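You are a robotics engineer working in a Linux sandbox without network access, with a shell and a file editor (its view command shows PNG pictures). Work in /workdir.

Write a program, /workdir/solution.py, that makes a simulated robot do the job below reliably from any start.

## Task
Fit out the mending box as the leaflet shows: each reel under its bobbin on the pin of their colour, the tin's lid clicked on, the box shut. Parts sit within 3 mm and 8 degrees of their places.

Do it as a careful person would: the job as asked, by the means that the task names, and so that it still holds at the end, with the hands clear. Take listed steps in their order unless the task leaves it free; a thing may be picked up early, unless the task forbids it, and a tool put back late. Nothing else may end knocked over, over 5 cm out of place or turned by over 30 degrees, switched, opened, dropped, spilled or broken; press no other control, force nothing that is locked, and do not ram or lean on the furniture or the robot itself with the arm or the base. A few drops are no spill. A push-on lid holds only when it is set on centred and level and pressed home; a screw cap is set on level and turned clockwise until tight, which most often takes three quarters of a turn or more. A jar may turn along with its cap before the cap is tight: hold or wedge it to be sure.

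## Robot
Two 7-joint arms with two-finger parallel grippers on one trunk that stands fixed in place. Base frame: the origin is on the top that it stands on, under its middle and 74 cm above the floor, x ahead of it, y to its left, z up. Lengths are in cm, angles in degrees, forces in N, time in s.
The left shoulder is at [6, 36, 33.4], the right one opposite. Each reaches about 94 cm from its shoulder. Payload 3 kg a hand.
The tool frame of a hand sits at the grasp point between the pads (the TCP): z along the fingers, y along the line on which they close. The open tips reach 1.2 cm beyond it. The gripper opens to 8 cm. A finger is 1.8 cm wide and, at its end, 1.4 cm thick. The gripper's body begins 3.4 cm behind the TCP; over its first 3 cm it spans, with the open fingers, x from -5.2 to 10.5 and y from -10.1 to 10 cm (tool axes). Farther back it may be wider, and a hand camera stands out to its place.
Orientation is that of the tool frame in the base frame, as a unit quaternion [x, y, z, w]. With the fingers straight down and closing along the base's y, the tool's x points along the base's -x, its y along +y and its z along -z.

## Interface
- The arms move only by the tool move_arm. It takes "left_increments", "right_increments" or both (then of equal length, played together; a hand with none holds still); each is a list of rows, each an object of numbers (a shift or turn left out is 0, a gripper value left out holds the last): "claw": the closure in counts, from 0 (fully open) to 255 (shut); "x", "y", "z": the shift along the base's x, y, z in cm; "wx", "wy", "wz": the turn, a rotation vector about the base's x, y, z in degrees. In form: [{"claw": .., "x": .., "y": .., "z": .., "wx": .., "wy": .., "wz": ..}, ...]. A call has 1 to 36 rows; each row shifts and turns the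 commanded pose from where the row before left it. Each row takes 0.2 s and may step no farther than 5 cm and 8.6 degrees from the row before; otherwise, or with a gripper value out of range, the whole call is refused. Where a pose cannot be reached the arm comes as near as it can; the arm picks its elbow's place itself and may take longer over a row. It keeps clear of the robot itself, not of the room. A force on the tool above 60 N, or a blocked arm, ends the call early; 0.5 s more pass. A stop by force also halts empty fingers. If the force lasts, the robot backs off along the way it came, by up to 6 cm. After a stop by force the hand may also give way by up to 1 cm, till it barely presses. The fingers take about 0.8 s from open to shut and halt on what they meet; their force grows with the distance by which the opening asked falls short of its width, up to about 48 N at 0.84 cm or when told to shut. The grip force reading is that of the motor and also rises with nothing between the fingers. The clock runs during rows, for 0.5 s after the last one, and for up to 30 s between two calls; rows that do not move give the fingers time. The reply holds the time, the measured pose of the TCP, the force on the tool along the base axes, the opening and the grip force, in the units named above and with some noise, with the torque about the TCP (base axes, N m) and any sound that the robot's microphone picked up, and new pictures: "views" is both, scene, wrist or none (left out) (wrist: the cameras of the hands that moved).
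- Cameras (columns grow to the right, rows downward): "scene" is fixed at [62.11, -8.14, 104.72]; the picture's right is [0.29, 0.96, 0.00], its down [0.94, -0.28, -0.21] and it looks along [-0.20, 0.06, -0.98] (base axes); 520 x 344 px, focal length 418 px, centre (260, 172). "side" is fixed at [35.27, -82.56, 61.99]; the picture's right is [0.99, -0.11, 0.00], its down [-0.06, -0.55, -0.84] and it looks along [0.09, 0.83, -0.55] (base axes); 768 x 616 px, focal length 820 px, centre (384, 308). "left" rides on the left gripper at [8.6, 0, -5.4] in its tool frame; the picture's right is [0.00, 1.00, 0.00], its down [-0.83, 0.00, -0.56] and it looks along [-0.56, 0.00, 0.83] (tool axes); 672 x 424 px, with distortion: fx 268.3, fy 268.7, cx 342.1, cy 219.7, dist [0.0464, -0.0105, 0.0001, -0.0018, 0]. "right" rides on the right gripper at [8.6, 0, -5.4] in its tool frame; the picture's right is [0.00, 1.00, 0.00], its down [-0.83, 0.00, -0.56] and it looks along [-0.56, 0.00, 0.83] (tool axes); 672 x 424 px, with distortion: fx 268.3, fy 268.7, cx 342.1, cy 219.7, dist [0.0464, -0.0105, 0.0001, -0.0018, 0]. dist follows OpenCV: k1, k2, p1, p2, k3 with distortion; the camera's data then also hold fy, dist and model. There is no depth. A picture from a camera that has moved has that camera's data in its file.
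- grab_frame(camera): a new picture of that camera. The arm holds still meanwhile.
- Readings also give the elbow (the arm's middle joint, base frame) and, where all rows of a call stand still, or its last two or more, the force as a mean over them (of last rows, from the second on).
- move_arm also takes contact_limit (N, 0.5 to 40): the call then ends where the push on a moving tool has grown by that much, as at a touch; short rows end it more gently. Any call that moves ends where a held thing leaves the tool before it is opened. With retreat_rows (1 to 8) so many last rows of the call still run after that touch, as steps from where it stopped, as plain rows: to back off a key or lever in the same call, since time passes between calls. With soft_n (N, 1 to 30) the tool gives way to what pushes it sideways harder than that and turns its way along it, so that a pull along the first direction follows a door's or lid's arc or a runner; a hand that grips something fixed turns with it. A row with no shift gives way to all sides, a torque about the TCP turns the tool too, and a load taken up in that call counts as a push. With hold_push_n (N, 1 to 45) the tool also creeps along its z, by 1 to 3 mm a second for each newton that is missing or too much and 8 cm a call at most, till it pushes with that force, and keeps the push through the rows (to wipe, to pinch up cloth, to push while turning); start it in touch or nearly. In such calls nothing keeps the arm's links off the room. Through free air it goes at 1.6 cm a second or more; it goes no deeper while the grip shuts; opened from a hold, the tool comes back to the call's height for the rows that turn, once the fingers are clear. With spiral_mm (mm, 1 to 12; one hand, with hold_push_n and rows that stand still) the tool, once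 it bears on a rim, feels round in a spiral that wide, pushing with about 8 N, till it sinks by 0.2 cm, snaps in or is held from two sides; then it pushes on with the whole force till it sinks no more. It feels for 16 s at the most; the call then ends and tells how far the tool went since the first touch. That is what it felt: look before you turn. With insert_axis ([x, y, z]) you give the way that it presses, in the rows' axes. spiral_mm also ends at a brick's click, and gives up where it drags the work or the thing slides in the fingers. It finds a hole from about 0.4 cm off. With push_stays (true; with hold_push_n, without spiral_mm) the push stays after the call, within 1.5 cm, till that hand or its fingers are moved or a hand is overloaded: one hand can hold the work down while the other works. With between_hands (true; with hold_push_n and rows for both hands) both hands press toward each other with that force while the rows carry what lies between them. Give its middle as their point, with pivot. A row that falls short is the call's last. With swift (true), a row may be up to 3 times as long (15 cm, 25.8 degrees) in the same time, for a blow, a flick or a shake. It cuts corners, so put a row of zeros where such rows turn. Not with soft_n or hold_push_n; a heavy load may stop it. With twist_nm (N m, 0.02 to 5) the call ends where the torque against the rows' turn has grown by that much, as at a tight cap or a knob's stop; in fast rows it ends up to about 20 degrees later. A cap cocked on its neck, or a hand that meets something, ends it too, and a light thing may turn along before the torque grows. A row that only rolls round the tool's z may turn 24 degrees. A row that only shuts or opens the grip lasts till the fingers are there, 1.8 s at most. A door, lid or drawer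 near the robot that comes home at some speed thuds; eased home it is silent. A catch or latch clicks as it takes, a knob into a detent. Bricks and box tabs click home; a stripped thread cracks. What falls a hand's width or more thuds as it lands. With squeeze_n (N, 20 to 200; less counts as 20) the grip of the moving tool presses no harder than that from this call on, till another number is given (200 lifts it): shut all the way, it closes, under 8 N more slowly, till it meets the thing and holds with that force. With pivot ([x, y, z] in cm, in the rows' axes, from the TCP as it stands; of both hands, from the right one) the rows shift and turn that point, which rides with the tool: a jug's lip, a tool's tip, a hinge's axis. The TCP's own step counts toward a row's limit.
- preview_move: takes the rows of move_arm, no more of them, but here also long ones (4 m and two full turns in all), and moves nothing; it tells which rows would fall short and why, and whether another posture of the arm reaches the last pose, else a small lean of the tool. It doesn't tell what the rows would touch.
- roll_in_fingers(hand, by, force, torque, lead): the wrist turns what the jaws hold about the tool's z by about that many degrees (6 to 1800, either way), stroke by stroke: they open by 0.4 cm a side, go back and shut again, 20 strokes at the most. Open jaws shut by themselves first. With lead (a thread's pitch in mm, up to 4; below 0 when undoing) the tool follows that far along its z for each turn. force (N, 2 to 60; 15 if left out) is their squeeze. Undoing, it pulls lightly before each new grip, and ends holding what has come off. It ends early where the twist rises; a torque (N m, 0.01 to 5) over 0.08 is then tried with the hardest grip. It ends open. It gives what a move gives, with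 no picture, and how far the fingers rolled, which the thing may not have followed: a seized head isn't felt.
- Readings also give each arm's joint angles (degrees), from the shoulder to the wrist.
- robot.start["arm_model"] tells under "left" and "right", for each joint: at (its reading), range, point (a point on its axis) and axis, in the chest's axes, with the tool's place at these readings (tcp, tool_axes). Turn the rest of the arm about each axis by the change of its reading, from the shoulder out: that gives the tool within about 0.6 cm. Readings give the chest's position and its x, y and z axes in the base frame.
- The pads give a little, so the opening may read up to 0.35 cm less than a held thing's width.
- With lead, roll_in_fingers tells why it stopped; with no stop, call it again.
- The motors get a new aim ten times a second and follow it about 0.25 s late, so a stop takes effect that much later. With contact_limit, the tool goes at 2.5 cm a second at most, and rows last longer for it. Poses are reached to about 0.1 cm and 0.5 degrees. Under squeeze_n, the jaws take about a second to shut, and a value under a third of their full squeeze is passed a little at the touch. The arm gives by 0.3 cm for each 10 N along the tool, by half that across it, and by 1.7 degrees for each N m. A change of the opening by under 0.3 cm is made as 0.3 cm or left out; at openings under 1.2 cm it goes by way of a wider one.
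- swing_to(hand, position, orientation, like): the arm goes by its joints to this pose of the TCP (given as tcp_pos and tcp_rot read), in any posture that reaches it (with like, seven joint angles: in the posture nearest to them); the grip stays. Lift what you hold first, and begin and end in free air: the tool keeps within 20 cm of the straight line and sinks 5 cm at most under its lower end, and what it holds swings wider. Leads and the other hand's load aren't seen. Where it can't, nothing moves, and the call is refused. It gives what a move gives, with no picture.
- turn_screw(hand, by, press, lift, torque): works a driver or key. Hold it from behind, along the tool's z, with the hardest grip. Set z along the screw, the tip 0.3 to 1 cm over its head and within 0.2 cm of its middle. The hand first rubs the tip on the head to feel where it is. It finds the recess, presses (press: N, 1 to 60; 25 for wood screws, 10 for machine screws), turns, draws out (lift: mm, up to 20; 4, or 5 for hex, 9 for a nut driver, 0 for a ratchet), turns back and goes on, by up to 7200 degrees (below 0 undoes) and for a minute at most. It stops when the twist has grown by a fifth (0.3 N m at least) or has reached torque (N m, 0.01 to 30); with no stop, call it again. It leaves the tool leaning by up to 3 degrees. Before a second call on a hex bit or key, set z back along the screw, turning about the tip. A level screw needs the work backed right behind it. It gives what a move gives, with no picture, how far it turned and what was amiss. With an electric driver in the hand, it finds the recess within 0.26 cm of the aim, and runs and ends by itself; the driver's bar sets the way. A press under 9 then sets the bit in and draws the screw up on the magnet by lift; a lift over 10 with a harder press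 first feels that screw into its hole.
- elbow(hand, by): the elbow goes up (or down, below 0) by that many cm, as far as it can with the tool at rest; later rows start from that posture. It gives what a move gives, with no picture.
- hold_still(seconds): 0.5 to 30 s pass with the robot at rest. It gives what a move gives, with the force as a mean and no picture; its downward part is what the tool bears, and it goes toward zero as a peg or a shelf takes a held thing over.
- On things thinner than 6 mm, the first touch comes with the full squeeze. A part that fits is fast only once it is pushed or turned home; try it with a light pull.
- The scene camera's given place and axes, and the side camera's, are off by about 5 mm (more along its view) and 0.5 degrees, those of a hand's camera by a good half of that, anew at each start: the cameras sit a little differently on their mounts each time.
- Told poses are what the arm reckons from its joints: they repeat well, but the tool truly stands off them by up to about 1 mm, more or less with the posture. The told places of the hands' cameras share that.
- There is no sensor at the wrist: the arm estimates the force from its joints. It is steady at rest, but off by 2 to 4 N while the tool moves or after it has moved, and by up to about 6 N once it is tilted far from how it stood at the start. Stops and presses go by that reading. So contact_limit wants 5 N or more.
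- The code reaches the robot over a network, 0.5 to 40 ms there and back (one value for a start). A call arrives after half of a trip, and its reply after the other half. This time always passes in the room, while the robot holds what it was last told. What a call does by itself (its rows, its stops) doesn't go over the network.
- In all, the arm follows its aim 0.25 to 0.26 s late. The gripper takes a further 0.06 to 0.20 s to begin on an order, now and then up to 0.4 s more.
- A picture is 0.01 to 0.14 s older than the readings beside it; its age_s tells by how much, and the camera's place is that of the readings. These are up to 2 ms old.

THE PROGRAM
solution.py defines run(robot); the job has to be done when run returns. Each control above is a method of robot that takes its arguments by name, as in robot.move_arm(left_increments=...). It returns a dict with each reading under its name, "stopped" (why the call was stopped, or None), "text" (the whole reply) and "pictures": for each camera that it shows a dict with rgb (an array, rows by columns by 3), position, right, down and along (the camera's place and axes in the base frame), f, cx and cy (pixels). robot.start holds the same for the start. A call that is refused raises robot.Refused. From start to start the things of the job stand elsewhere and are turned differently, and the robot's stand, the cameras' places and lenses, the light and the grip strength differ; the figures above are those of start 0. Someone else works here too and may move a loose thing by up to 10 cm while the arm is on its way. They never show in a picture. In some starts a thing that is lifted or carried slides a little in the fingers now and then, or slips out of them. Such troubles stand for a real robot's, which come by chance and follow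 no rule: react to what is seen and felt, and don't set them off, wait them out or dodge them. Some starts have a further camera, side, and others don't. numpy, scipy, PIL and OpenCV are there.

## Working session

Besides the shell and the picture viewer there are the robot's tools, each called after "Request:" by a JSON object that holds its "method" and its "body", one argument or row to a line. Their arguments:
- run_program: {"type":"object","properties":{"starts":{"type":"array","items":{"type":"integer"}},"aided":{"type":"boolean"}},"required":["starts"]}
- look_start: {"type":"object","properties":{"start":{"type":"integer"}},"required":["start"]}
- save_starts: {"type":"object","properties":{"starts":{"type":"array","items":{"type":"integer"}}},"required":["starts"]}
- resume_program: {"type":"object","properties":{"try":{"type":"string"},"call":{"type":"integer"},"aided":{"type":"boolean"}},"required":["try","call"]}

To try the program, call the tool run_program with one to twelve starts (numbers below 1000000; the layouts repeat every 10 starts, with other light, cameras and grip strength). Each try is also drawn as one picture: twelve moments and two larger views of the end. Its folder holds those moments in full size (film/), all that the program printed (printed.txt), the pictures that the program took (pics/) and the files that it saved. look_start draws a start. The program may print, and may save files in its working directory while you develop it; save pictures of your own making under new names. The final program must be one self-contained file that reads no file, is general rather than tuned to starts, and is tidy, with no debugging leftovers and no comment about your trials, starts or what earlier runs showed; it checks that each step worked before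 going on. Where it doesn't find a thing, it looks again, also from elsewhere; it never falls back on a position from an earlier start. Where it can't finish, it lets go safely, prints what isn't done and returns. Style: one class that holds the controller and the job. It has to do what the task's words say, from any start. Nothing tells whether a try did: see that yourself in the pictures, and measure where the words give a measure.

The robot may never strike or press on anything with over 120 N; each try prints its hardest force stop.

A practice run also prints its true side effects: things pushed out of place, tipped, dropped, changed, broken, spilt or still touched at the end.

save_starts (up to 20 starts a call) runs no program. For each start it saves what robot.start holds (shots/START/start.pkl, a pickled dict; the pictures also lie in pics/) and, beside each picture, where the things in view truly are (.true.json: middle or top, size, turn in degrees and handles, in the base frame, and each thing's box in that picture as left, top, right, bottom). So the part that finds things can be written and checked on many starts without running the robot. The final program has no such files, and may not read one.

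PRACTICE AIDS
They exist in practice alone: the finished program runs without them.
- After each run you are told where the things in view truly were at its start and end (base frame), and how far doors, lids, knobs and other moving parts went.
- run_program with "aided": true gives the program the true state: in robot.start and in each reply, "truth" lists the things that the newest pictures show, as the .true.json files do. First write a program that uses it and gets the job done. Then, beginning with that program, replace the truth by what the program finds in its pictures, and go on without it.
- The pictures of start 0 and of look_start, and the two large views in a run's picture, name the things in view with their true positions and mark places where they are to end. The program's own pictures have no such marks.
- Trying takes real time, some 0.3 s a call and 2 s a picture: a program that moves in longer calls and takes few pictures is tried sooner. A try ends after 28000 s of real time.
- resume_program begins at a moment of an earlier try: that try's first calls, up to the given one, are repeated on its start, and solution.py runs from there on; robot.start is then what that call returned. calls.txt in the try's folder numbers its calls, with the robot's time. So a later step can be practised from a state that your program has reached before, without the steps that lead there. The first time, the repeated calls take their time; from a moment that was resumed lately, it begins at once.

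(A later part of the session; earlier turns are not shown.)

Request:
{"method": "run_program", "body": {
  "starts": [92,93,94,95,96,97,98,99,100,101,102,103]
}}

```text
start 92: the program ran to its end; ended at 559 s after 361 calls; force stops 0; side effects: none; picture: runs/038_start92/film.png
truly, at the start (base frame, cm): long divider middle [47.0, -6.0, 2.3], turned 38.0 degrees; short divider middle [44.7, -14.8, 2.3], turned 38.0 degrees; short divider middle [59.2, -3.4, 2.3], turned 38.0 degrees; red cotton reel middle [57.9, 27.5, 2.6], turned 38.0 degrees; red wound bobbin middle [57.1, 19.3, 1.4], turned 38.0 degrees; yellow cotton reel middle [48.9, 20.4, 2.6], turned 38.0 degrees; yellow wound bobbin middle [66.1, 26.4, 1.4], turned 38.0 degrees; green cotton reel middle [62.3, 31.1, 2.6], turned 38.0 degrees; green wound bobbin middle [52.7, 15.7, 1.4], turned 38.0 degrees; blue cotton reel middle [53.4, 24.0, 2.6], turned 38.0 degrees; blue wound bobbin middle [61.6, 22.8, 1.4], turned 38.0 degrees; pincushion middle [69.6, 20.2, 2.5], turned 38.0 degrees; round tape measure middle [57.8, 10.9, 1.7], turned 38.0 degrees; thread wax cake middle [74.2, 14.3, 1.7], turned 38.0 degrees; button tin middle [63.7, 15.5, 1.9], turned 38.0 degrees; thimble middle [64.4, 6.6, 1.9], turned 38.0 degrees
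truly, at the end (base frame, cm): long divider middle [39.1, 4.3, 2.8], turned 39.0 degrees; short divider middle [42.2, 6.9, 2.8], turned 129.0 degrees; short divider middle [36.0, 1.9, 2.8], turned 129.0 degrees; red cotton reel middle [29.0, 1.1, 3.1], turned -23.0 degrees; red wound bobbin middle [29.0, 1.2, 5.5], turned -35.0 degrees; yellow cotton reel middle [31.8, 3.4, 3.1], turned 94.0 degrees; yellow wound bobbin middle [31.7, 3.4, 5.5], turned -35.0 degrees; green cotton reel middle [41.6, 11.4, 3.1], turned -49.0 degrees; green wound bobbin middle [41.5, 11.3, 5.5], turned -29.0 degrees; blue cotton reel middle [44.4, 13.6, 3.1], turned 94.0 degrees; blue wound bobbin middle [44.3, 13.6, 5.5], turned -35.0 degrees; pincushion middle [35.2, -3.7, 3.0], turned 89.0 degrees; round tape measure middle [47.8, 6.5, 2.2], turned -82.0 degrees; thread wax cake middle [38.0, 8.5, 2.2], turned -41.0 degrees; button tin middle [41.5, 1.4, 2.4], turned 53.0 degrees; thimble middle [35.3, 6.2, 2.4], turned -13.0 degrees

start 93: the program ran to its end; ended at 637 s after 403 calls; force stops 0; side effects: none; picture: runs/038_start93/film.png
truly, at the start (base frame, cm): long divider middle [46.4, -4.1, 2.0], turned 42.0 degrees; short divider middle [44.7, -13.0, 2.0], turned 42.0 degrees; short divider middle [58.4, -0.8, 2.0], turned 42.0 degrees; red cotton reel middle [55.4, 30.0, 2.3], turned 42.0 degrees; red wound bobbin middle [55.1, 21.8, 1.1], turned 42.0 degrees; yellow cotton reel middle [46.9, 22.5, 2.3], turned 42.0 degrees; yellow wound bobbin middle [63.7, 29.3, 1.1], turned 42.0 degrees; green cotton reel middle [59.7, 33.8, 2.3], turned 42.0 degrees; green wound bobbin middle [50.9, 18.0, 1.1], turned 42.0 degrees; blue cotton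 reel middle [51.2, 26.2, 2.3], turned 42.0 degrees; blue wound bobbin middle [59.4, 25.5, 1.1], turned 42.0 degrees; pincushion middle [67.5, 23.4, 2.3], turned 42.0 degrees; round tape measure middle [56.3, 13.4, 1.4], turned 42.0 degrees; thread wax cake middle [72.5, 17.8, 1.4], turned 42.0 degrees; button tin middle [61.9, 18.4, 1.7], turned 42.0 degrees; thimble middle [63.1, 9.5, 1.6], turned 42.0 degrees
truly, at the end (base frame, cm): long divider middle [37.6, 6.0, 2.5], turned 41.0 degrees; short divider middle [40.6, 8.7, 2.5], turned 131.0 degrees; short divider middle [34.6, 3.4, 2.5], turned 131.0 degrees; red cotton reel middle [27.7, 2.4, 2.8], turned -110.0 degrees; red wound bobbin middle [27.7, 2.4, 5.2], turned -23.0 degrees; yellow cotton reel middle [30.4, 4.8, 2.8], turned 121.0 degrees; yellow wound bobbin middle [30.4, 4.7, 5.2], turned -17.0 degrees; green cotton reel middle [39.8, 13.1, 2.8], turned -50.0 degrees; green wound bobbin middle [39.8, 13.1, 5.2], turned 23.0 degrees; blue cotton reel middle [42.5, 15.5, 2.8], turned 94.0 degrees; blue wound bobbin middle [42.5, 15.5, 5.2], turned -27.0 degrees; pincushion middle [34.1, -2.2, 2.8], turned 11.0 degrees; round tape measure middle [46.3, 8.6, 1.9], turned 99.0 degrees; thread wax cake middle [36.3, 10.1, 1.9], turned -41.0 degrees; button tin middle [40.2, 3.2, 2.2], turned 16.0 degrees; thimble middle [33.8, 7.8, 2.1], turned -13.0 degrees
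red reel: it slipped out of the fingers
tape measure: it slipped out of the fingers

start 94: the program ran to its end; ended at 590 s after 379 calls; force stops 0; side effects: none; picture: runs/038_start94/film.png
truly, at the start (base frame, cm): long divider middle [51.6, 0.1, 1.6], turned 42.0 degrees; short divider middle [49.9, -8.8, 1.6], turned 42.0 degrees; short divider middle [63.7, 3.5, 1.6], turned 42.0 degrees; red cotton reel middle [60.6, 34.3, 1.9], turned 42.0 degrees; red wound bobbin middle [60.3, 26.0, 0.7], turned 42.0 degrees; yellow cotton reel middle [52.1, 26.7, 1.9], turned 42.0 degrees; yellow wound bobbin middle [68.9, 33.6, 0.7], turned 42.0 degrees; green cotton reel middle [64.9, 38.1, 1.9], turned 42.0 degrees; green wound bobbin middle [56.1, 22.2, 0.7], turned 42.0 degrees; blue cotton reel middle [56.3, 30.5, 1.9], turned 42.0 degrees; blue wound bobbin middle [64.6, 29.8, 0.7], turned 42.0 degrees; pincushion middle [72.7, 27.6, 1.8], turned 42.0 degrees; round tape measure middle [61.5, 17.6, 1.0], turned 42.0 degrees; thread wax cake middle [77.7, 22.0, 1.0], turned 42.0 degrees; button tin middle [67.1, 22.6, 1.2], turned 42.0 degrees; thimble middle [68.3, 13.7, 1.2], turned 42.0 degrees
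truly, at the end (base frame, cm): long divider middle [43.3, 10.5, 2.1], turned 40.0 degrees; short divider middle [46.4, 13.1, 2.1], turned 130.0 degrees; short divider middle [40.3, 7.9, 2.1], turned 130.0 degrees; red cotton reel middle [33.4, 6.9, 2.4], turned -25.0 degrees; red wound bobbin middle [33.3, 6.9, 4.8], turned -39.0 degrees; yellow cotton reel middle [36.1, 9.3, 2.4], turned 97.0 degrees; yellow wound bobbin middle [36.1, 9.3, 4.8], turned -31.0 degrees; green cotton reel middle [45.7, 17.5, 2.4], turned -61.0 degrees; green wound bobbin middle [45.7, 17.5, 4.8], turned 32.0 degrees; blue cotton reel middle [48.5, 19.8, 2.4], turned 92.0 degrees; blue wound bobbin middle [48.5, 19.8, 4.8], turned -46.0 degrees; pincushion middle [39.8, 2.3, 2.3], turned 180.0 degrees; round tape measure middle [52.1, 12.7, 1.5], turned 17.0 degrees; thread wax cake middle [42.2, 14.5, 1.5], turned 129.0 degrees; button tin middle [45.9, 7.6, 1.7], turned 8.0 degrees; thimble middle [39.5, 12.2, 1.7], turned -16.0 degrees

start 95: the program ran to its end; ended at 544 s after 358 calls; force stops 0; side effects: none; picture: runs/038_start95/film.png
truly, at the start (base frame, cm): long divider middle [51.1, -3.2, 1.5], turned 42.0 degrees; short divider middle [49.5, -12.1, 1.5], turned 42.0 degrees; short divider middle [63.1, 0.4, 1.5], turned 42.0 degrees; red cotton reel middle [59.6, 31.1, 1.8], turned 42.0 degrees; red wound bobbin middle [59.5, 22.8, 0.6], turned 42.0 degrees; yellow cotton reel middle [51.2, 23.4, 1.8], turned 42.0 degrees; yellow wound bobbin middle [67.9, 30.5, 0.6], turned 42.0 degrees; green cotton reel middle [63.8, 34.9, 1.8], turned 42.0 degrees; green wound bobbin middle [55.3, 19.0, 0.6], turned 42.0 degrees; blue cotton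 reel middle [55.4, 27.2, 1.8], turned 42.0 degrees; blue wound bobbin middle [63.7, 26.7, 0.6], turned 42.0 degrees; pincushion middle [71.8, 24.6, 1.8], turned 42.0 degrees; round tape measure middle [60.7, 14.5, 0.9], turned 42.0 degrees; thread wax cake middle [76.8, 19.1, 0.9], turned 42.0 degrees; button tin middle [66.2, 19.5, 1.2], turned 42.0 degrees; thimble middle [67.6, 10.6, 1.1], turned 42.0 degrees
truly, at the end (base frame, cm): long divider middle [42.5, 6.7, 2.0], turned 43.0 degrees; short divider middle [45.4, 9.5, 2.0], turned 133.0 degrees; short divider middle [39.5, 4.0, 2.0], turned 133.0 degrees; red cotton reel middle [32.6, 2.8, 2.3], turned -28.0 degrees; red wound bobbin middle [32.6, 2.8, 4.7], turned -30.0 degrees; yellow cotton reel middle [35.2, 5.3, 2.3], turned 99.0 degrees; yellow wound bobbin middle [35.2, 5.3, 4.7], turned -30.0 degrees; green cotton reel middle [44.5, 13.9, 2.3], turned -49.0 degrees; green wound bobbin middle [44.4, 13.9, 4.7], turned 18.0 degrees; blue cotton reel middle [47.1, 16.3, 2.3], turned 98.0 degrees; blue wound bobbin middle [47.0, 16.3, 4.7], turned -31.0 degrees; pincushion middle [39.1, -1.6, 2.3], turned 9.0 degrees; round tape measure middle [51.0, 9.4, 1.4], turned -77.0 degrees; thread wax cake middle [41.0, 10.7, 1.4], turned -36.0 degrees; button tin middle [45.1, 4.0, 1.7], turned 8.0 degrees; thimble middle [38.4, 8.4, 1.6], turned -8.0 degrees

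start 96: the program ran to its end; ended at 645 s after 407 calls; force stops 0; side effects: none; picture: runs/038_start96/film.png
truly, at the start (base frame, cm): long divider middle [51.0, -2.9, 1.8], turned 42.0 degrees; short divider middle [49.3, -11.8, 1.8], turned 42.0 degrees; short divider middle [63.0, 0.5, 1.8], turned 42.0 degrees; red cotton reel middle [59.8, 31.3, 2.1], turned 42.0 degrees; red wound bobbin middle [59.6, 23.0, 0.9], turned 42.0 degrees; yellow cotton reel middle [51.4, 23.7, 2.1], turned 42.0 degrees; yellow wound bobbin middle [68.1, 30.6, 0.9], turned 42.0 degrees; green cotton reel middle [64.1, 35.1, 2.1], turned 42.0 degrees; green wound bobbin middle [55.4, 19.2, 0.9], turned 42.0 degrees; blue cotton reel middle [55.6, 27.5, 2.1], turned 42.0 degrees; blue wound bobbin middle [63.9, 26.8, 0.9], turned 42.0 degrees; pincushion middle [71.9, 24.7, 2.1], turned 42.0 degrees; round tape measure middle [60.8, 14.7, 1.2], turned 42.0 degrees; thread wax cake middle [77.0, 19.1, 1.2], turned 42.0 degrees; button tin middle [66.4, 19.7, 1.5], turned 42.0 degrees; thimble middle [67.7, 10.8, 1.4], turned 42.0 degrees
truly, at the end (base frame, cm): long divider middle [42.3, 7.0, 2.3], turned 42.0 degrees; short divider middle [45.2, 9.8, 2.3], turned 132.0 degrees; short divider middle [39.2, 4.3, 2.3], turned 132.0 degrees; red cotton reel middle [32.3, 3.2, 2.6], turned -18.0 degrees; red wound bobbin middle [32.3, 3.2, 5.0], turned -21.0 degrees; yellow cotton reel middle [35.0, 5.7, 2.6], turned 99.0 degrees; yellow wound bobbin middle [34.9, 5.6, 5.0], turned -19.0 degrees; green cotton reel middle [44.3, 14.2, 2.6], turned -50.0 degrees; green wound bobbin middle [44.3, 14.1, 5.0], turned -25.0 degrees; blue cotton reel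 middle [46.9, 16.5, 2.6], turned 87.0 degrees; blue wound bobbin middle [47.0, 16.5, 5.0], turned -31.0 degrees; pincushion middle [38.8, -1.2, 2.6], turned -85.0 degrees; round tape measure middle [50.7, 9.6, 1.7], turned -82.0 degrees; thread wax cake middle [40.9, 11.0, 1.7], turned -41.0 degrees; button tin middle [44.8, 4.3, 2.0], turned 10.0 degrees; thimble middle [38.3, 8.6, 1.9], turned -15.0 degrees
first short divider: it did not go into its guides

start 97: the program ran to its end; ended at 637 s after 409 calls; force stops 0; side effects: none; picture: runs/038_start97/film.png
truly, at the start (base frame, cm): long divider middle [45.3, -6.4, 2.0], turned 40.0 degrees; short divider middle [43.3, -15.2, 2.0], turned 40.0 degrees; short divider middle [57.5, -3.5, 2.0], turned 40.0 degrees; red cotton reel middle [55.5, 27.4, 2.3], turned 40.0 degrees; red wound bobbin middle [55.0, 19.1, 1.1], turned 40.0 degrees; yellow cotton reel middle [46.7, 20.1, 2.3], turned 40.0 degrees; yellow wound bobbin middle [63.7, 26.4, 1.1], turned 40.0 degrees; green cotton reel middle [59.9, 31.0, 2.3], turned 40.0 degrees; green wound bobbin middle [50.6, 15.5, 1.1], turned 40.0 degrees; blue cotton reel middle [51.1, 23.8, 2.3], turned 40.0 degrees; blue wound bobbin middle [59.3, 22.8, 1.1], turned 40.0 degrees; pincushion middle [67.3, 20.3, 2.3], turned 40.0 degrees; round tape measure middle [55.8, 10.8, 1.4], turned 40.0 degrees; thread wax cake middle [72.1, 14.6, 1.4], turned 40.0 degrees; button tin middle [61.6, 15.5, 1.7], turned 40.0 degrees; thimble middle [62.5, 6.6, 1.6], turned 40.0 degrees
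truly, at the end (base frame, cm): long divider middle [36.9, 4.1, 2.5], turned 40.0 degrees; short divider middle [39.9, 6.7, 2.5], turned 131.0 degrees; short divider middle [33.9, 1.5, 2.5], turned 130.0 degrees; red cotton reel middle [26.9, 0.7, 2.8], turned -33.0 degrees; red wound bobbin middle [26.9, 0.6, 5.2], turned -22.0 degrees; yellow cotton reel middle [29.6, 3.0, 2.8], turned 93.0 degrees; yellow wound bobbin middle [29.6, 3.0, 5.2], turned -35.0 degrees; green cotton reel middle [39.2, 11.2, 2.8], turned -50.0 degrees; green wound bobbin middle [39.1, 11.2, 5.2], turned -42.0 degrees; blue cotton reel middle [41.9, 13.5, 2.8], turned 93.0 degrees; blue wound bobbin middle [41.9, 13.5, 5.2], turned -27.0 degrees; pincushion middle [33.3, -4.1, 2.8], turned 14.0 degrees; round tape measure middle [45.6, 6.4, 1.9], turned 169.0 degrees; thread wax cake middle [35.7, 8.2, 1.9], turned -43.0 degrees; button tin middle [39.4, 1.3, 2.2], turned 18.0 degrees; thimble middle [33.0, 5.9, 2.1], turned -13.0 degrees
pincushion: it slipped out of the fingers
tape measure: it slipped out of the fingers

start 98: the program ran to its end; ended at 571 s after 369 calls; force stops 0; side effects: none; picture: runs/038_start98/film.png
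truly, at the start (base frame, cm): long divider middle [52.4, -1.8, 2.1], turned 43.0 degrees; short divider middle [50.9, -10.7, 2.1], turned 43.0 degrees; short divider middle [64.3, 1.9, 2.1], turned 43.0 degrees; red cotton reel middle [60.3, 32.6, 2.4], turned 43.0 degrees; red wound bobbin middle [60.3, 24.3, 1.2], turned 43.0 degrees; yellow cotton reel middle [52.0, 24.8, 2.4], turned 43.0 degrees; yellow wound bobbin middle [68.5, 32.2, 1.2], turned 43.0 degrees; green cotton reel middle [64.4, 36.5, 2.4], turned 43.0 degrees; green wound bobbin middle [56.1, 20.4, 1.2], turned 43.0 degrees; blue cotton reel middle [56.1, 28.7, 2.4], turned 43.0 degrees; blue wound bobbin middle [64.4, 28.2, 1.2], turned 43.0 degrees; pincushion middle [72.6, 26.3, 2.3], turned 43.0 degrees; round tape measure middle [61.7, 16.0, 1.5], turned 43.0 degrees; thread wax cake middle [77.7, 20.9, 1.5], turned 43.0 degrees; button tin middle [67.1, 21.2, 1.7], turned 43.0 degrees; thimble middle [68.7, 12.3, 1.7], turned 43.0 degrees
truly, at the end (base frame, cm): long divider middle [43.5, 7.9, 2.6], turned 44.0 degrees; short divider middle [46.4, 10.7, 2.6], turned 134.0 degrees; short divider middle [40.6, 5.2, 2.6], turned 134.0 degrees; red cotton reel middle [33.7, 3.8, 2.9], turned -27.0 degrees; red wound bobbin middle [33.7, 3.8, 5.3], turned -25.0 degrees; yellow cotton reel middle [36.3, 6.3, 2.9], turned -81.0 degrees; yellow wound bobbin middle [36.3, 6.3, 5.3], turned -25.0 degrees; green cotton reel middle [45.3, 15.1, 2.9], turned -44.0 degrees; green wound bobbin middle [45.4, 15.1, 5.3], turned -14.0 degrees; blue cotton reel middle [47.9, 17.6, 2.9], turned 99.0 degrees; blue wound bobbin middle [48.0, 17.5, 5.3], turned -30.0 degrees; pincushion middle [40.4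, -0.5, 2.8], turned 94.0 degrees; round tape measure middle [52.0, 10.8, 2.0], turned -77.0 degrees; thread wax cake middle [42.0, 11.9, 2.0], turned -35.0 degrees; button tin middle [46.2, 5.2, 2.2], turned 96.0 degrees; thimble middle [39.6, 9.4, 2.2], turned -9.0 degrees

start 99: the program ran to its end; ended at 619 s after 398 calls; force stops 0; side effects: none; picture: runs/038_start99/film.png
truly, at the start (base frame, cm): long divider middle [49.3, -5.3, 1.5], turned 41.0 degrees; short divider middle [47.4, -14.2, 1.5], turned 41.0 degrees; short divider middle [61.4, -2.2, 1.5], turned 41.0 degrees; red cotton reel middle [59.0, 28.6, 1.8], turned 41.0 degrees; red wound bobbin middle [58.6, 20.4, 0.6], turned 41.0 degrees; yellow cotton reel middle [50.3, 21.2, 1.8], turned 41.0 degrees; yellow wound bobbin middle [67.2, 27.8, 0.6], turned 41.0 degrees; green cotton reel middle [63.3, 32.3, 1.8], turned 41.0 degrees; green wound bobbin middle [54.2, 16.7, 0.6], turned 41.0 degrees; blue cotton reel middle [54.7, 24.9, 1.8], turned 41.0 degrees; blue wound bobbin middle [62.9, 24.1, 0.6], turned 41.0 degrees; pincushion middle [70.9, 21.7, 1.7], turned 41.0 degrees; round tape measure middle [59.5, 12.0, 0.9], turned 41.0 degrees; thread wax cake middle [75.8, 16.0, 0.9], turned 41.0 degrees; button tin middle [65.2, 16.9, 1.1], turned 41.0 degrees; thimble middle [66.3, 7.9, 1.1], turned 41.0 degrees
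truly, at the end (base frame, cm): long divider middle [40.9, 4.8, 2.0], turned 42.0 degrees; short divider middle [38.0, 2.2, 2.0], turned 132.0 degrees; short divider middle [44.0, 7.5, 2.0], turned 132.0 degrees; red cotton reel middle [31.1, 1.1, 2.3], turned -23.0 degrees; red wound bobbin middle [31.1, 1.0, 4.7], turned -30.0 degrees; yellow cotton reel middle [33.7, 3.5, 2.3], turned 95.0 degrees; yellow wound bobbin middle [33.8, 3.4, 4.7], turned -14.0 degrees; green cotton reel middle [43.1, 11.9, 2.3], turned -49.0 degrees; green wound bobbin middle [43.1, 11.9, 4.7], turned 19.0 degrees; blue cotton reel middle [45.8, 14.3, 2.3], turned 94.0 degrees; blue wound bobbin middle [45.8, 14.3, 4.7], turned -49.0 degrees; pincushion middle [37.5, -3.4, 2.2], turned -169.0 degrees; round tape measure middle [49.6, 7.3, 1.4], turned 18.0 degrees; thread wax cake middle [39.7, 8.9, 1.4], turned -38.0 degrees; button tin middle [43.5, 2.0, 1.6], turned 20.0 degrees; thimble middle [37.0, 6.5, 1.6], turned -13.0 degrees
blue bobbin: it slipped out of the fingers

start 100: the program ran to its end; ended at 591 s after 388 calls; force stops 0; side effects: none; picture: runs/038_start100/film.png
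truly, at the start (base frame, cm): long divider middle [43.1, -8.0, 2.4], turned 39.0 degrees; short divider middle [41.0, -16.9, 2.4], turned 39.0 degrees; short divider middle [55.3, -5.3, 2.4], turned 39.0 degrees; red cotton reel middle [53.7, 25.6, 2.7], turned 39.0 degrees; red wound bobbin middle [53.0, 17.4, 1.5], turned 39.0 degrees; yellow cotton reel middle [44.8, 18.4, 2.7], turned 39.0 degrees; yellow wound bobbin middle [61.9, 24.5, 1.5], turned 39.0 degrees; green cotton reel middle [58.1, 29.2, 2.7], turned 39.0 degrees; green wound bobbin middle [48.6, 13.8, 1.5], turned 39.0 degrees; blue cotton reel middle [49.3, 22.0, 2.7], turned 39.0 degrees; blue wound bobbin middle [57.5, 21.0, 1.5], turned 39.0 degrees; pincushion middle [65.4, 18.4, 2.6], turned 39.0 degrees; round tape measure middle [53.8, 9.0, 1.8], turned 39.0 degrees; thread wax cake middle [70.2, 12.6, 1.8], turned 39.0 degrees; button tin middle [59.6, 13.7, 2.0], turned 39.0 degrees; thimble middle [60.5, 4.7, 2.0], turned 39.0 degrees
truly, at the end (base frame, cm): long divider middle [34.8, 2.4, 2.9], turned 39.0 degrees; short divider middle [37.9, 4.9, 2.9], turned 130.0 degrees; short divider middle [31.7, -0.1, 2.9], turned 129.0 degrees; red cotton reel middle [24.8, -0.9, 3.2], turned -33.0 degrees; red wound bobbin middle [24.7, -0.9, 5.6], turned -33.0 degrees; yellow cotton reel middle [27.6, 1.4, 3.2], turned 88.0 degrees; yellow wound bobbin middle [27.5, 1.5, 5.6], turned -20.0 degrees; green cotton reel middle [37.3, 9.4, 3.2], turned -50.0 degrees; green wound bobbin middle [37.3, 9.3, 5.6], turned -51.0 degrees; blue cotton reel middle [40.1, 11.7, 3.2], turned 94.0 degrees; blue wound bobbin middle [40.1, 11.7, 5.6], turned -36.0 degrees; pincushion middle [31.0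, -5.6, 3.1], turned 90.0 degrees; round tape measure middle [43.5, 4.6, 2.3], turned -73.0 degrees; thread wax cake middle [33.6, 6.5, 2.3], turned -41.0 degrees; button tin middle [37.3, -0.5, 2.5], turned 14.0 degrees; thimble middle [31.0, 4.2, 2.5], turned -11.0 degrees
yellow reel: it slipped out of the fingers

start 101: the program did not end by itself; ended at 38 s after 21 calls; force stops 0; side effects: none; picture: runs/038_start101/film.png
truly, at the start (base frame, cm): long divider middle [44.9, -5.7, 2.1], turned 40.0 degrees; short divider middle [42.9, -14.6, 2.1], turned 40.0 degrees; short divider middle [57.1, -2.8, 2.1], turned 40.0 degrees; red cotton reel middle [55.0, 28.1, 2.4], turned 40.0 degrees; red wound bobbin middle [54.5, 19.8, 1.2], turned 40.0 degrees; yellow cotton reel middle [46.3, 20.8, 2.4], turned 40.0 degrees; yellow wound bobbin middle [63.2, 27.1, 1.2], turned 40.0 degrees; green cotton reel middle [59.4, 31.7, 2.4], turned 40.0 degrees; green wound bobbin middle [50.1, 16.2, 1.2], turned 40.0 degrees; blue cotton reel middle [50.7, 24.4, 2.4], turned 40.0 degrees; blue wound bobbin middle [58.9, 23.5, 1.2], turned 40.0 degrees; pincushion middle [66.9, 21.0, 2.3], turned 40.0 degrees; round tape measure middle [55.4, 11.4, 1.5], turned 40.0 degrees; thread wax cake middle [71.7, 15.3, 1.5], turned 40.0 degrees; button tin middle [61.1, 16.2, 1.7], turned 40.0 degrees; thimble middle [62.1, 7.3, 1.7], turned 40.0 degrees
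truly, at the end (base frame, cm): long divider middle [44.9, -5.7, 2.1], turned 40.0 degrees; short divider middle [42.9, -14.6, 2.1], turned 40.0 degrees; short divider middle [57.1, -2.8, 2.1], turned 40.0 degrees; red cotton reel middle [55.0, 28.1, 2.4], turned 40.0 degrees; red wound bobbin middle [54.5, 19.8, 1.2], turned 40.0 degrees; yellow cotton reel middle [46.3, 20.8, 2.4], turned 40.0 degrees; yellow wound bobbin middle [63.2, 27.1, 1.2], turned 40.0 degrees; green cotton reel middle [59.4, 31.7, 2.4], turned 40.0 degrees; green wound bobbin middle [50.1, 16.2, 1.2], turned 40.0 degrees; blue cotton reel middle [50.7, 24.4, 2.4], turned 40.0 degrees; blue wound bobbin middle [58.9, 23.5, 1.2], turned 40.0 degrees; pincushion middle [66.9, 21.0, 2.3], turned 40.0 degrees; round tape measure middle [55.4, 11.4, 1.5], turned 40.0 degrees; thread wax cake middle [71.7, 15.3, 1.5], turned 40.0 degrees; button tin middle [61.1, 16.2, 1.7], turned 40.0 degrees; thimble middle [62.1, 7.3, 1.7], turned 40.0 degrees

start 102: the program ran to its end; ended at 547 s after 348 calls; force stops 0; side effects: none; picture: runs/038_start102/film.png
truly, at the start (base frame, cm): long divider middle [47.0, -6.0, 2.3], turned 38.0 degrees; short divider middle [44.7, -14.8, 2.3], turned 38.0 degrees; short divider middle [59.2, -3.4, 2.3], turned 38.0 degrees; red cotton reel middle [57.9, 27.5, 2.6], turned 38.0 degrees; red wound bobbin middle [57.1, 19.3, 1.4], turned 38.0 degrees; yellow cotton reel middle [48.9, 20.4, 2.6], turned 38.0 degrees; yellow wound bobbin middle [66.1, 26.4, 1.4], turned 38.0 degrees; green cotton reel middle [62.3, 31.1, 2.6], turned 38.0 degrees; green wound bobbin middle [52.7, 15.7, 1.4], turned 38.0 degrees; blue cotton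 reel middle [53.4, 24.0, 2.6], turned 38.0 degrees; blue wound bobbin middle [61.6, 22.8, 1.4], turned 38.0 degrees; pincushion middle [69.6, 20.2, 2.5], turned 38.0 degrees; round tape measure middle [57.8, 10.9, 1.7], turned 38.0 degrees; thread wax cake middle [74.2, 14.3, 1.7], turned 38.0 degrees; button tin middle [63.7, 15.5, 1.9], turned 38.0 degrees; thimble middle [64.4, 6.6, 1.9], turned 38.0 degrees
truly, at the end (base frame, cm): long divider middle [39.0, 4.5, 2.8], turned 39.0 degrees; short divider middle [42.1, 7.0, 2.8], turned 128.0 degrees; short divider middle [35.8, 2.0, 2.8], turned 129.0 degrees; red cotton reel middle [28.8, 1.3, 3.1], turned -34.0 degrees; red wound bobbin middle [28.8, 1.4, 5.5], turned -31.0 degrees; yellow cotton reel middle [31.7, 3.6, 3.1], turned 94.0 degrees; yellow wound bobbin middle [31.6, 3.5, 5.5], turned -35.0 degrees; green cotton reel middle [41.5, 11.5, 3.1], turned -50.0 degrees; green wound bobbin middle [41.5, 11.4, 5.5], turned -30.0 degrees; blue cotton reel middle [44.3, 13.7, 3.1], turned 93.0 degrees; blue wound bobbin middle [44.3, 13.7, 5.5], turned -31.0 degrees; pincushion middle [35.0, -3.5, 3.0], turned 89.0 degrees; round tape measure middle [47.7, 6.5, 2.2], turned 92.0 degrees; thread wax cake middle [37.9, 8.6, 2.2], turned -41.0 degrees; button tin middle [41.3, 1.5, 2.4], turned -90.0 degrees; thimble middle [35.1, 6.4, 2.4], turned -7.0 degrees

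start 103: the program ran to its end; ended at 561 s after 356 calls; force stops 0; side effects: none; picture: runs/038_start103/film.png
truly, at the start (base frame, cm): long divider middle [46.4, -4.1, 2.0], turned 42.0 degrees; short divider middle [44.6, -13.0, 2.0], turned 42.0 degrees; short divider middle [58.4, -0.8, 2.0], turned 42.0 degrees; red cotton reel middle [55.4, 30.0, 2.3], turned 42.0 degrees; red wound bobbin middle [55.1, 21.7, 1.1], turned 42.0 degrees; yellow cotton reel middle [46.9, 22.4, 2.3], turned 42.0 degrees; yellow wound bobbin middle [63.7, 29.3, 1.1], turned 42.0 degrees; green cotton reel middle [59.7, 33.8, 2.3], turned 42.0 degrees; green wound bobbin middle [50.9, 18.0, 1.1], turned 42.0 degrees; blue cotton reel middle [51.2, 26.2, 2.3], turned 42.0 degrees; blue wound bobbin middle [59.4, 25.5, 1.1], turned 42.0 degrees; pincushion middle [67.5, 23.3, 2.3], turned 42.0 degrees; round tape measure middle [56.3, 13.4, 1.4], turned 42.0 degrees; thread wax cake middle [72.5, 17.7, 1.4], turned 42.0 degrees; button tin middle [61.9, 18.4, 1.7], turned 42.0 degrees; thimble middle [63.1, 9.4, 1.6], turned 42.0 degrees
truly, at the end (base frame, cm): long divider middle [37.8, 5.7, 2.5], turned 41.0 degrees; short divider middle [40.8, 8.4, 2.5], turned 131.0 degrees; short divider middle [34.8, 3.1, 2.5], turned 132.0 degrees; red cotton reel middle [27.9, 2.0, 2.8], turned -24.0 degrees; red wound bobbin middle [27.9, 2.1, 5.2], turned -31.0 degrees; yellow cotton reel middle [30.6, 4.5, 2.8], turned 98.0 degrees; yellow wound bobbin middle [30.6, 4.4, 5.2], turned -25.0 degrees; green cotton reel middle [40.0, 12.8, 2.8], turned -50.0 degrees; green wound bobbin middle [40.1, 12.8, 5.2], turned 39.0 degrees; blue cotton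 reel middle [42.7, 15.2, 2.8], turned 93.0 degrees; blue wound bobbin middle [42.8, 15.1, 5.2], turned -31.0 degrees; pincushion middle [34.4, -2.6, 2.8], turned 8.0 degrees; round tape measure middle [46.4, 8.1, 1.9], turned -78.0 degrees; thread wax cake middle [36.5, 9.7, 1.9], turned -41.0 degrees; button tin middle [40.3, 2.9, 2.2], turned -79.0 degrees; thimble middle [34.0, 7.3, 2.1], turned -14.0 degrees
```

```bash
cd /workdir; ls runs/038_start101; cat runs/038_start101/printed.txt; echo ----; cat runs/038_start101/calls.txt | cut -c1-250; echo ----; tail -30 runs/038_start101/log.txt | cut -c1-250; echo ----; cat dev/t8.out | cut -c1-220; ps aux | grep python | head; free -m
```

```text
calls.txt
film
film.png
kept.pkl
log.txt
pics
printed.txt
solution.py
----
1 3.6 s move_arm
2 4.5 s move_arm
3 4.6 s grab_frame
4 8.2 s move_arm
5 8.2 s grab_frame
6 12.0 s move_arm
7 12.0 s grab_frame
8 16.5 s move_arm
9 16.6 s grab_frame
10 21.3 s move_arm
11 21.4 s grab_frame
12 25.7 s move_arm
13 25.8 s grab_frame
14 31.3 s move_arm
15 31.3 s grab_frame
16 33.5 s move_arm
17 33.6 s grab_frame
18 35.8 s move_arm
19 35.9 s grab_frame
20 38.1 s move_arm
21 38.1 s grab_frame
----
[v-1]   right [-0.02 -0.08 -0.02] [-0.17 -0.19  0.2 ] [-4.6, -25.4, -11.7, 143.0, -5.7, 61.8, 17.4] 7.99 [-2.4, -1.2, -0.1] None
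[v-1] box e0.50 c0.98 [35.38  4.58  1.01] yaw 40.2 axis [0. 0.]
[v0] box e0.64 c1.00 [36.22  4.46  1.44] yaw 40.2 axis [0. 0.]
[v1] box e0.67 c1.00 [36.35  3.98  1.46] yaw 40.1 axis [0. 0.]
[v2] box e0.64 c0.97 [36.3   4.52  1.48] yaw 40.1 axis [0. 0.]
[v3] box e0.61 c0.96 [36.83  4.67  1.46] yaw 40.1 axis [0. 0.]
[v4] box e0.69 c1.00 [37.    4.19  1.47] yaw 40.2 axis [0. 0.]
[v4] calibration 5 [0.17 0.34 0.51] 0.09 0.41
[v4] mount [0.299, 0.212, -0.415, -0.112, -0.264, -0.22] wobble [0.009, 0.017, 0.016, 0.091, 0.047, 0.015] [36.62  4.29  1.09] 39.93 [56, 56, 56, 56, 56]
----
agent    14236  0.0  0.0   4320  2688 ?        S    00:50   0:00 grep python
               total        used        free      shared  buff/cache   available
Mem:            3984         675        3268          13         297        3309
Swap:              0           0           0
```

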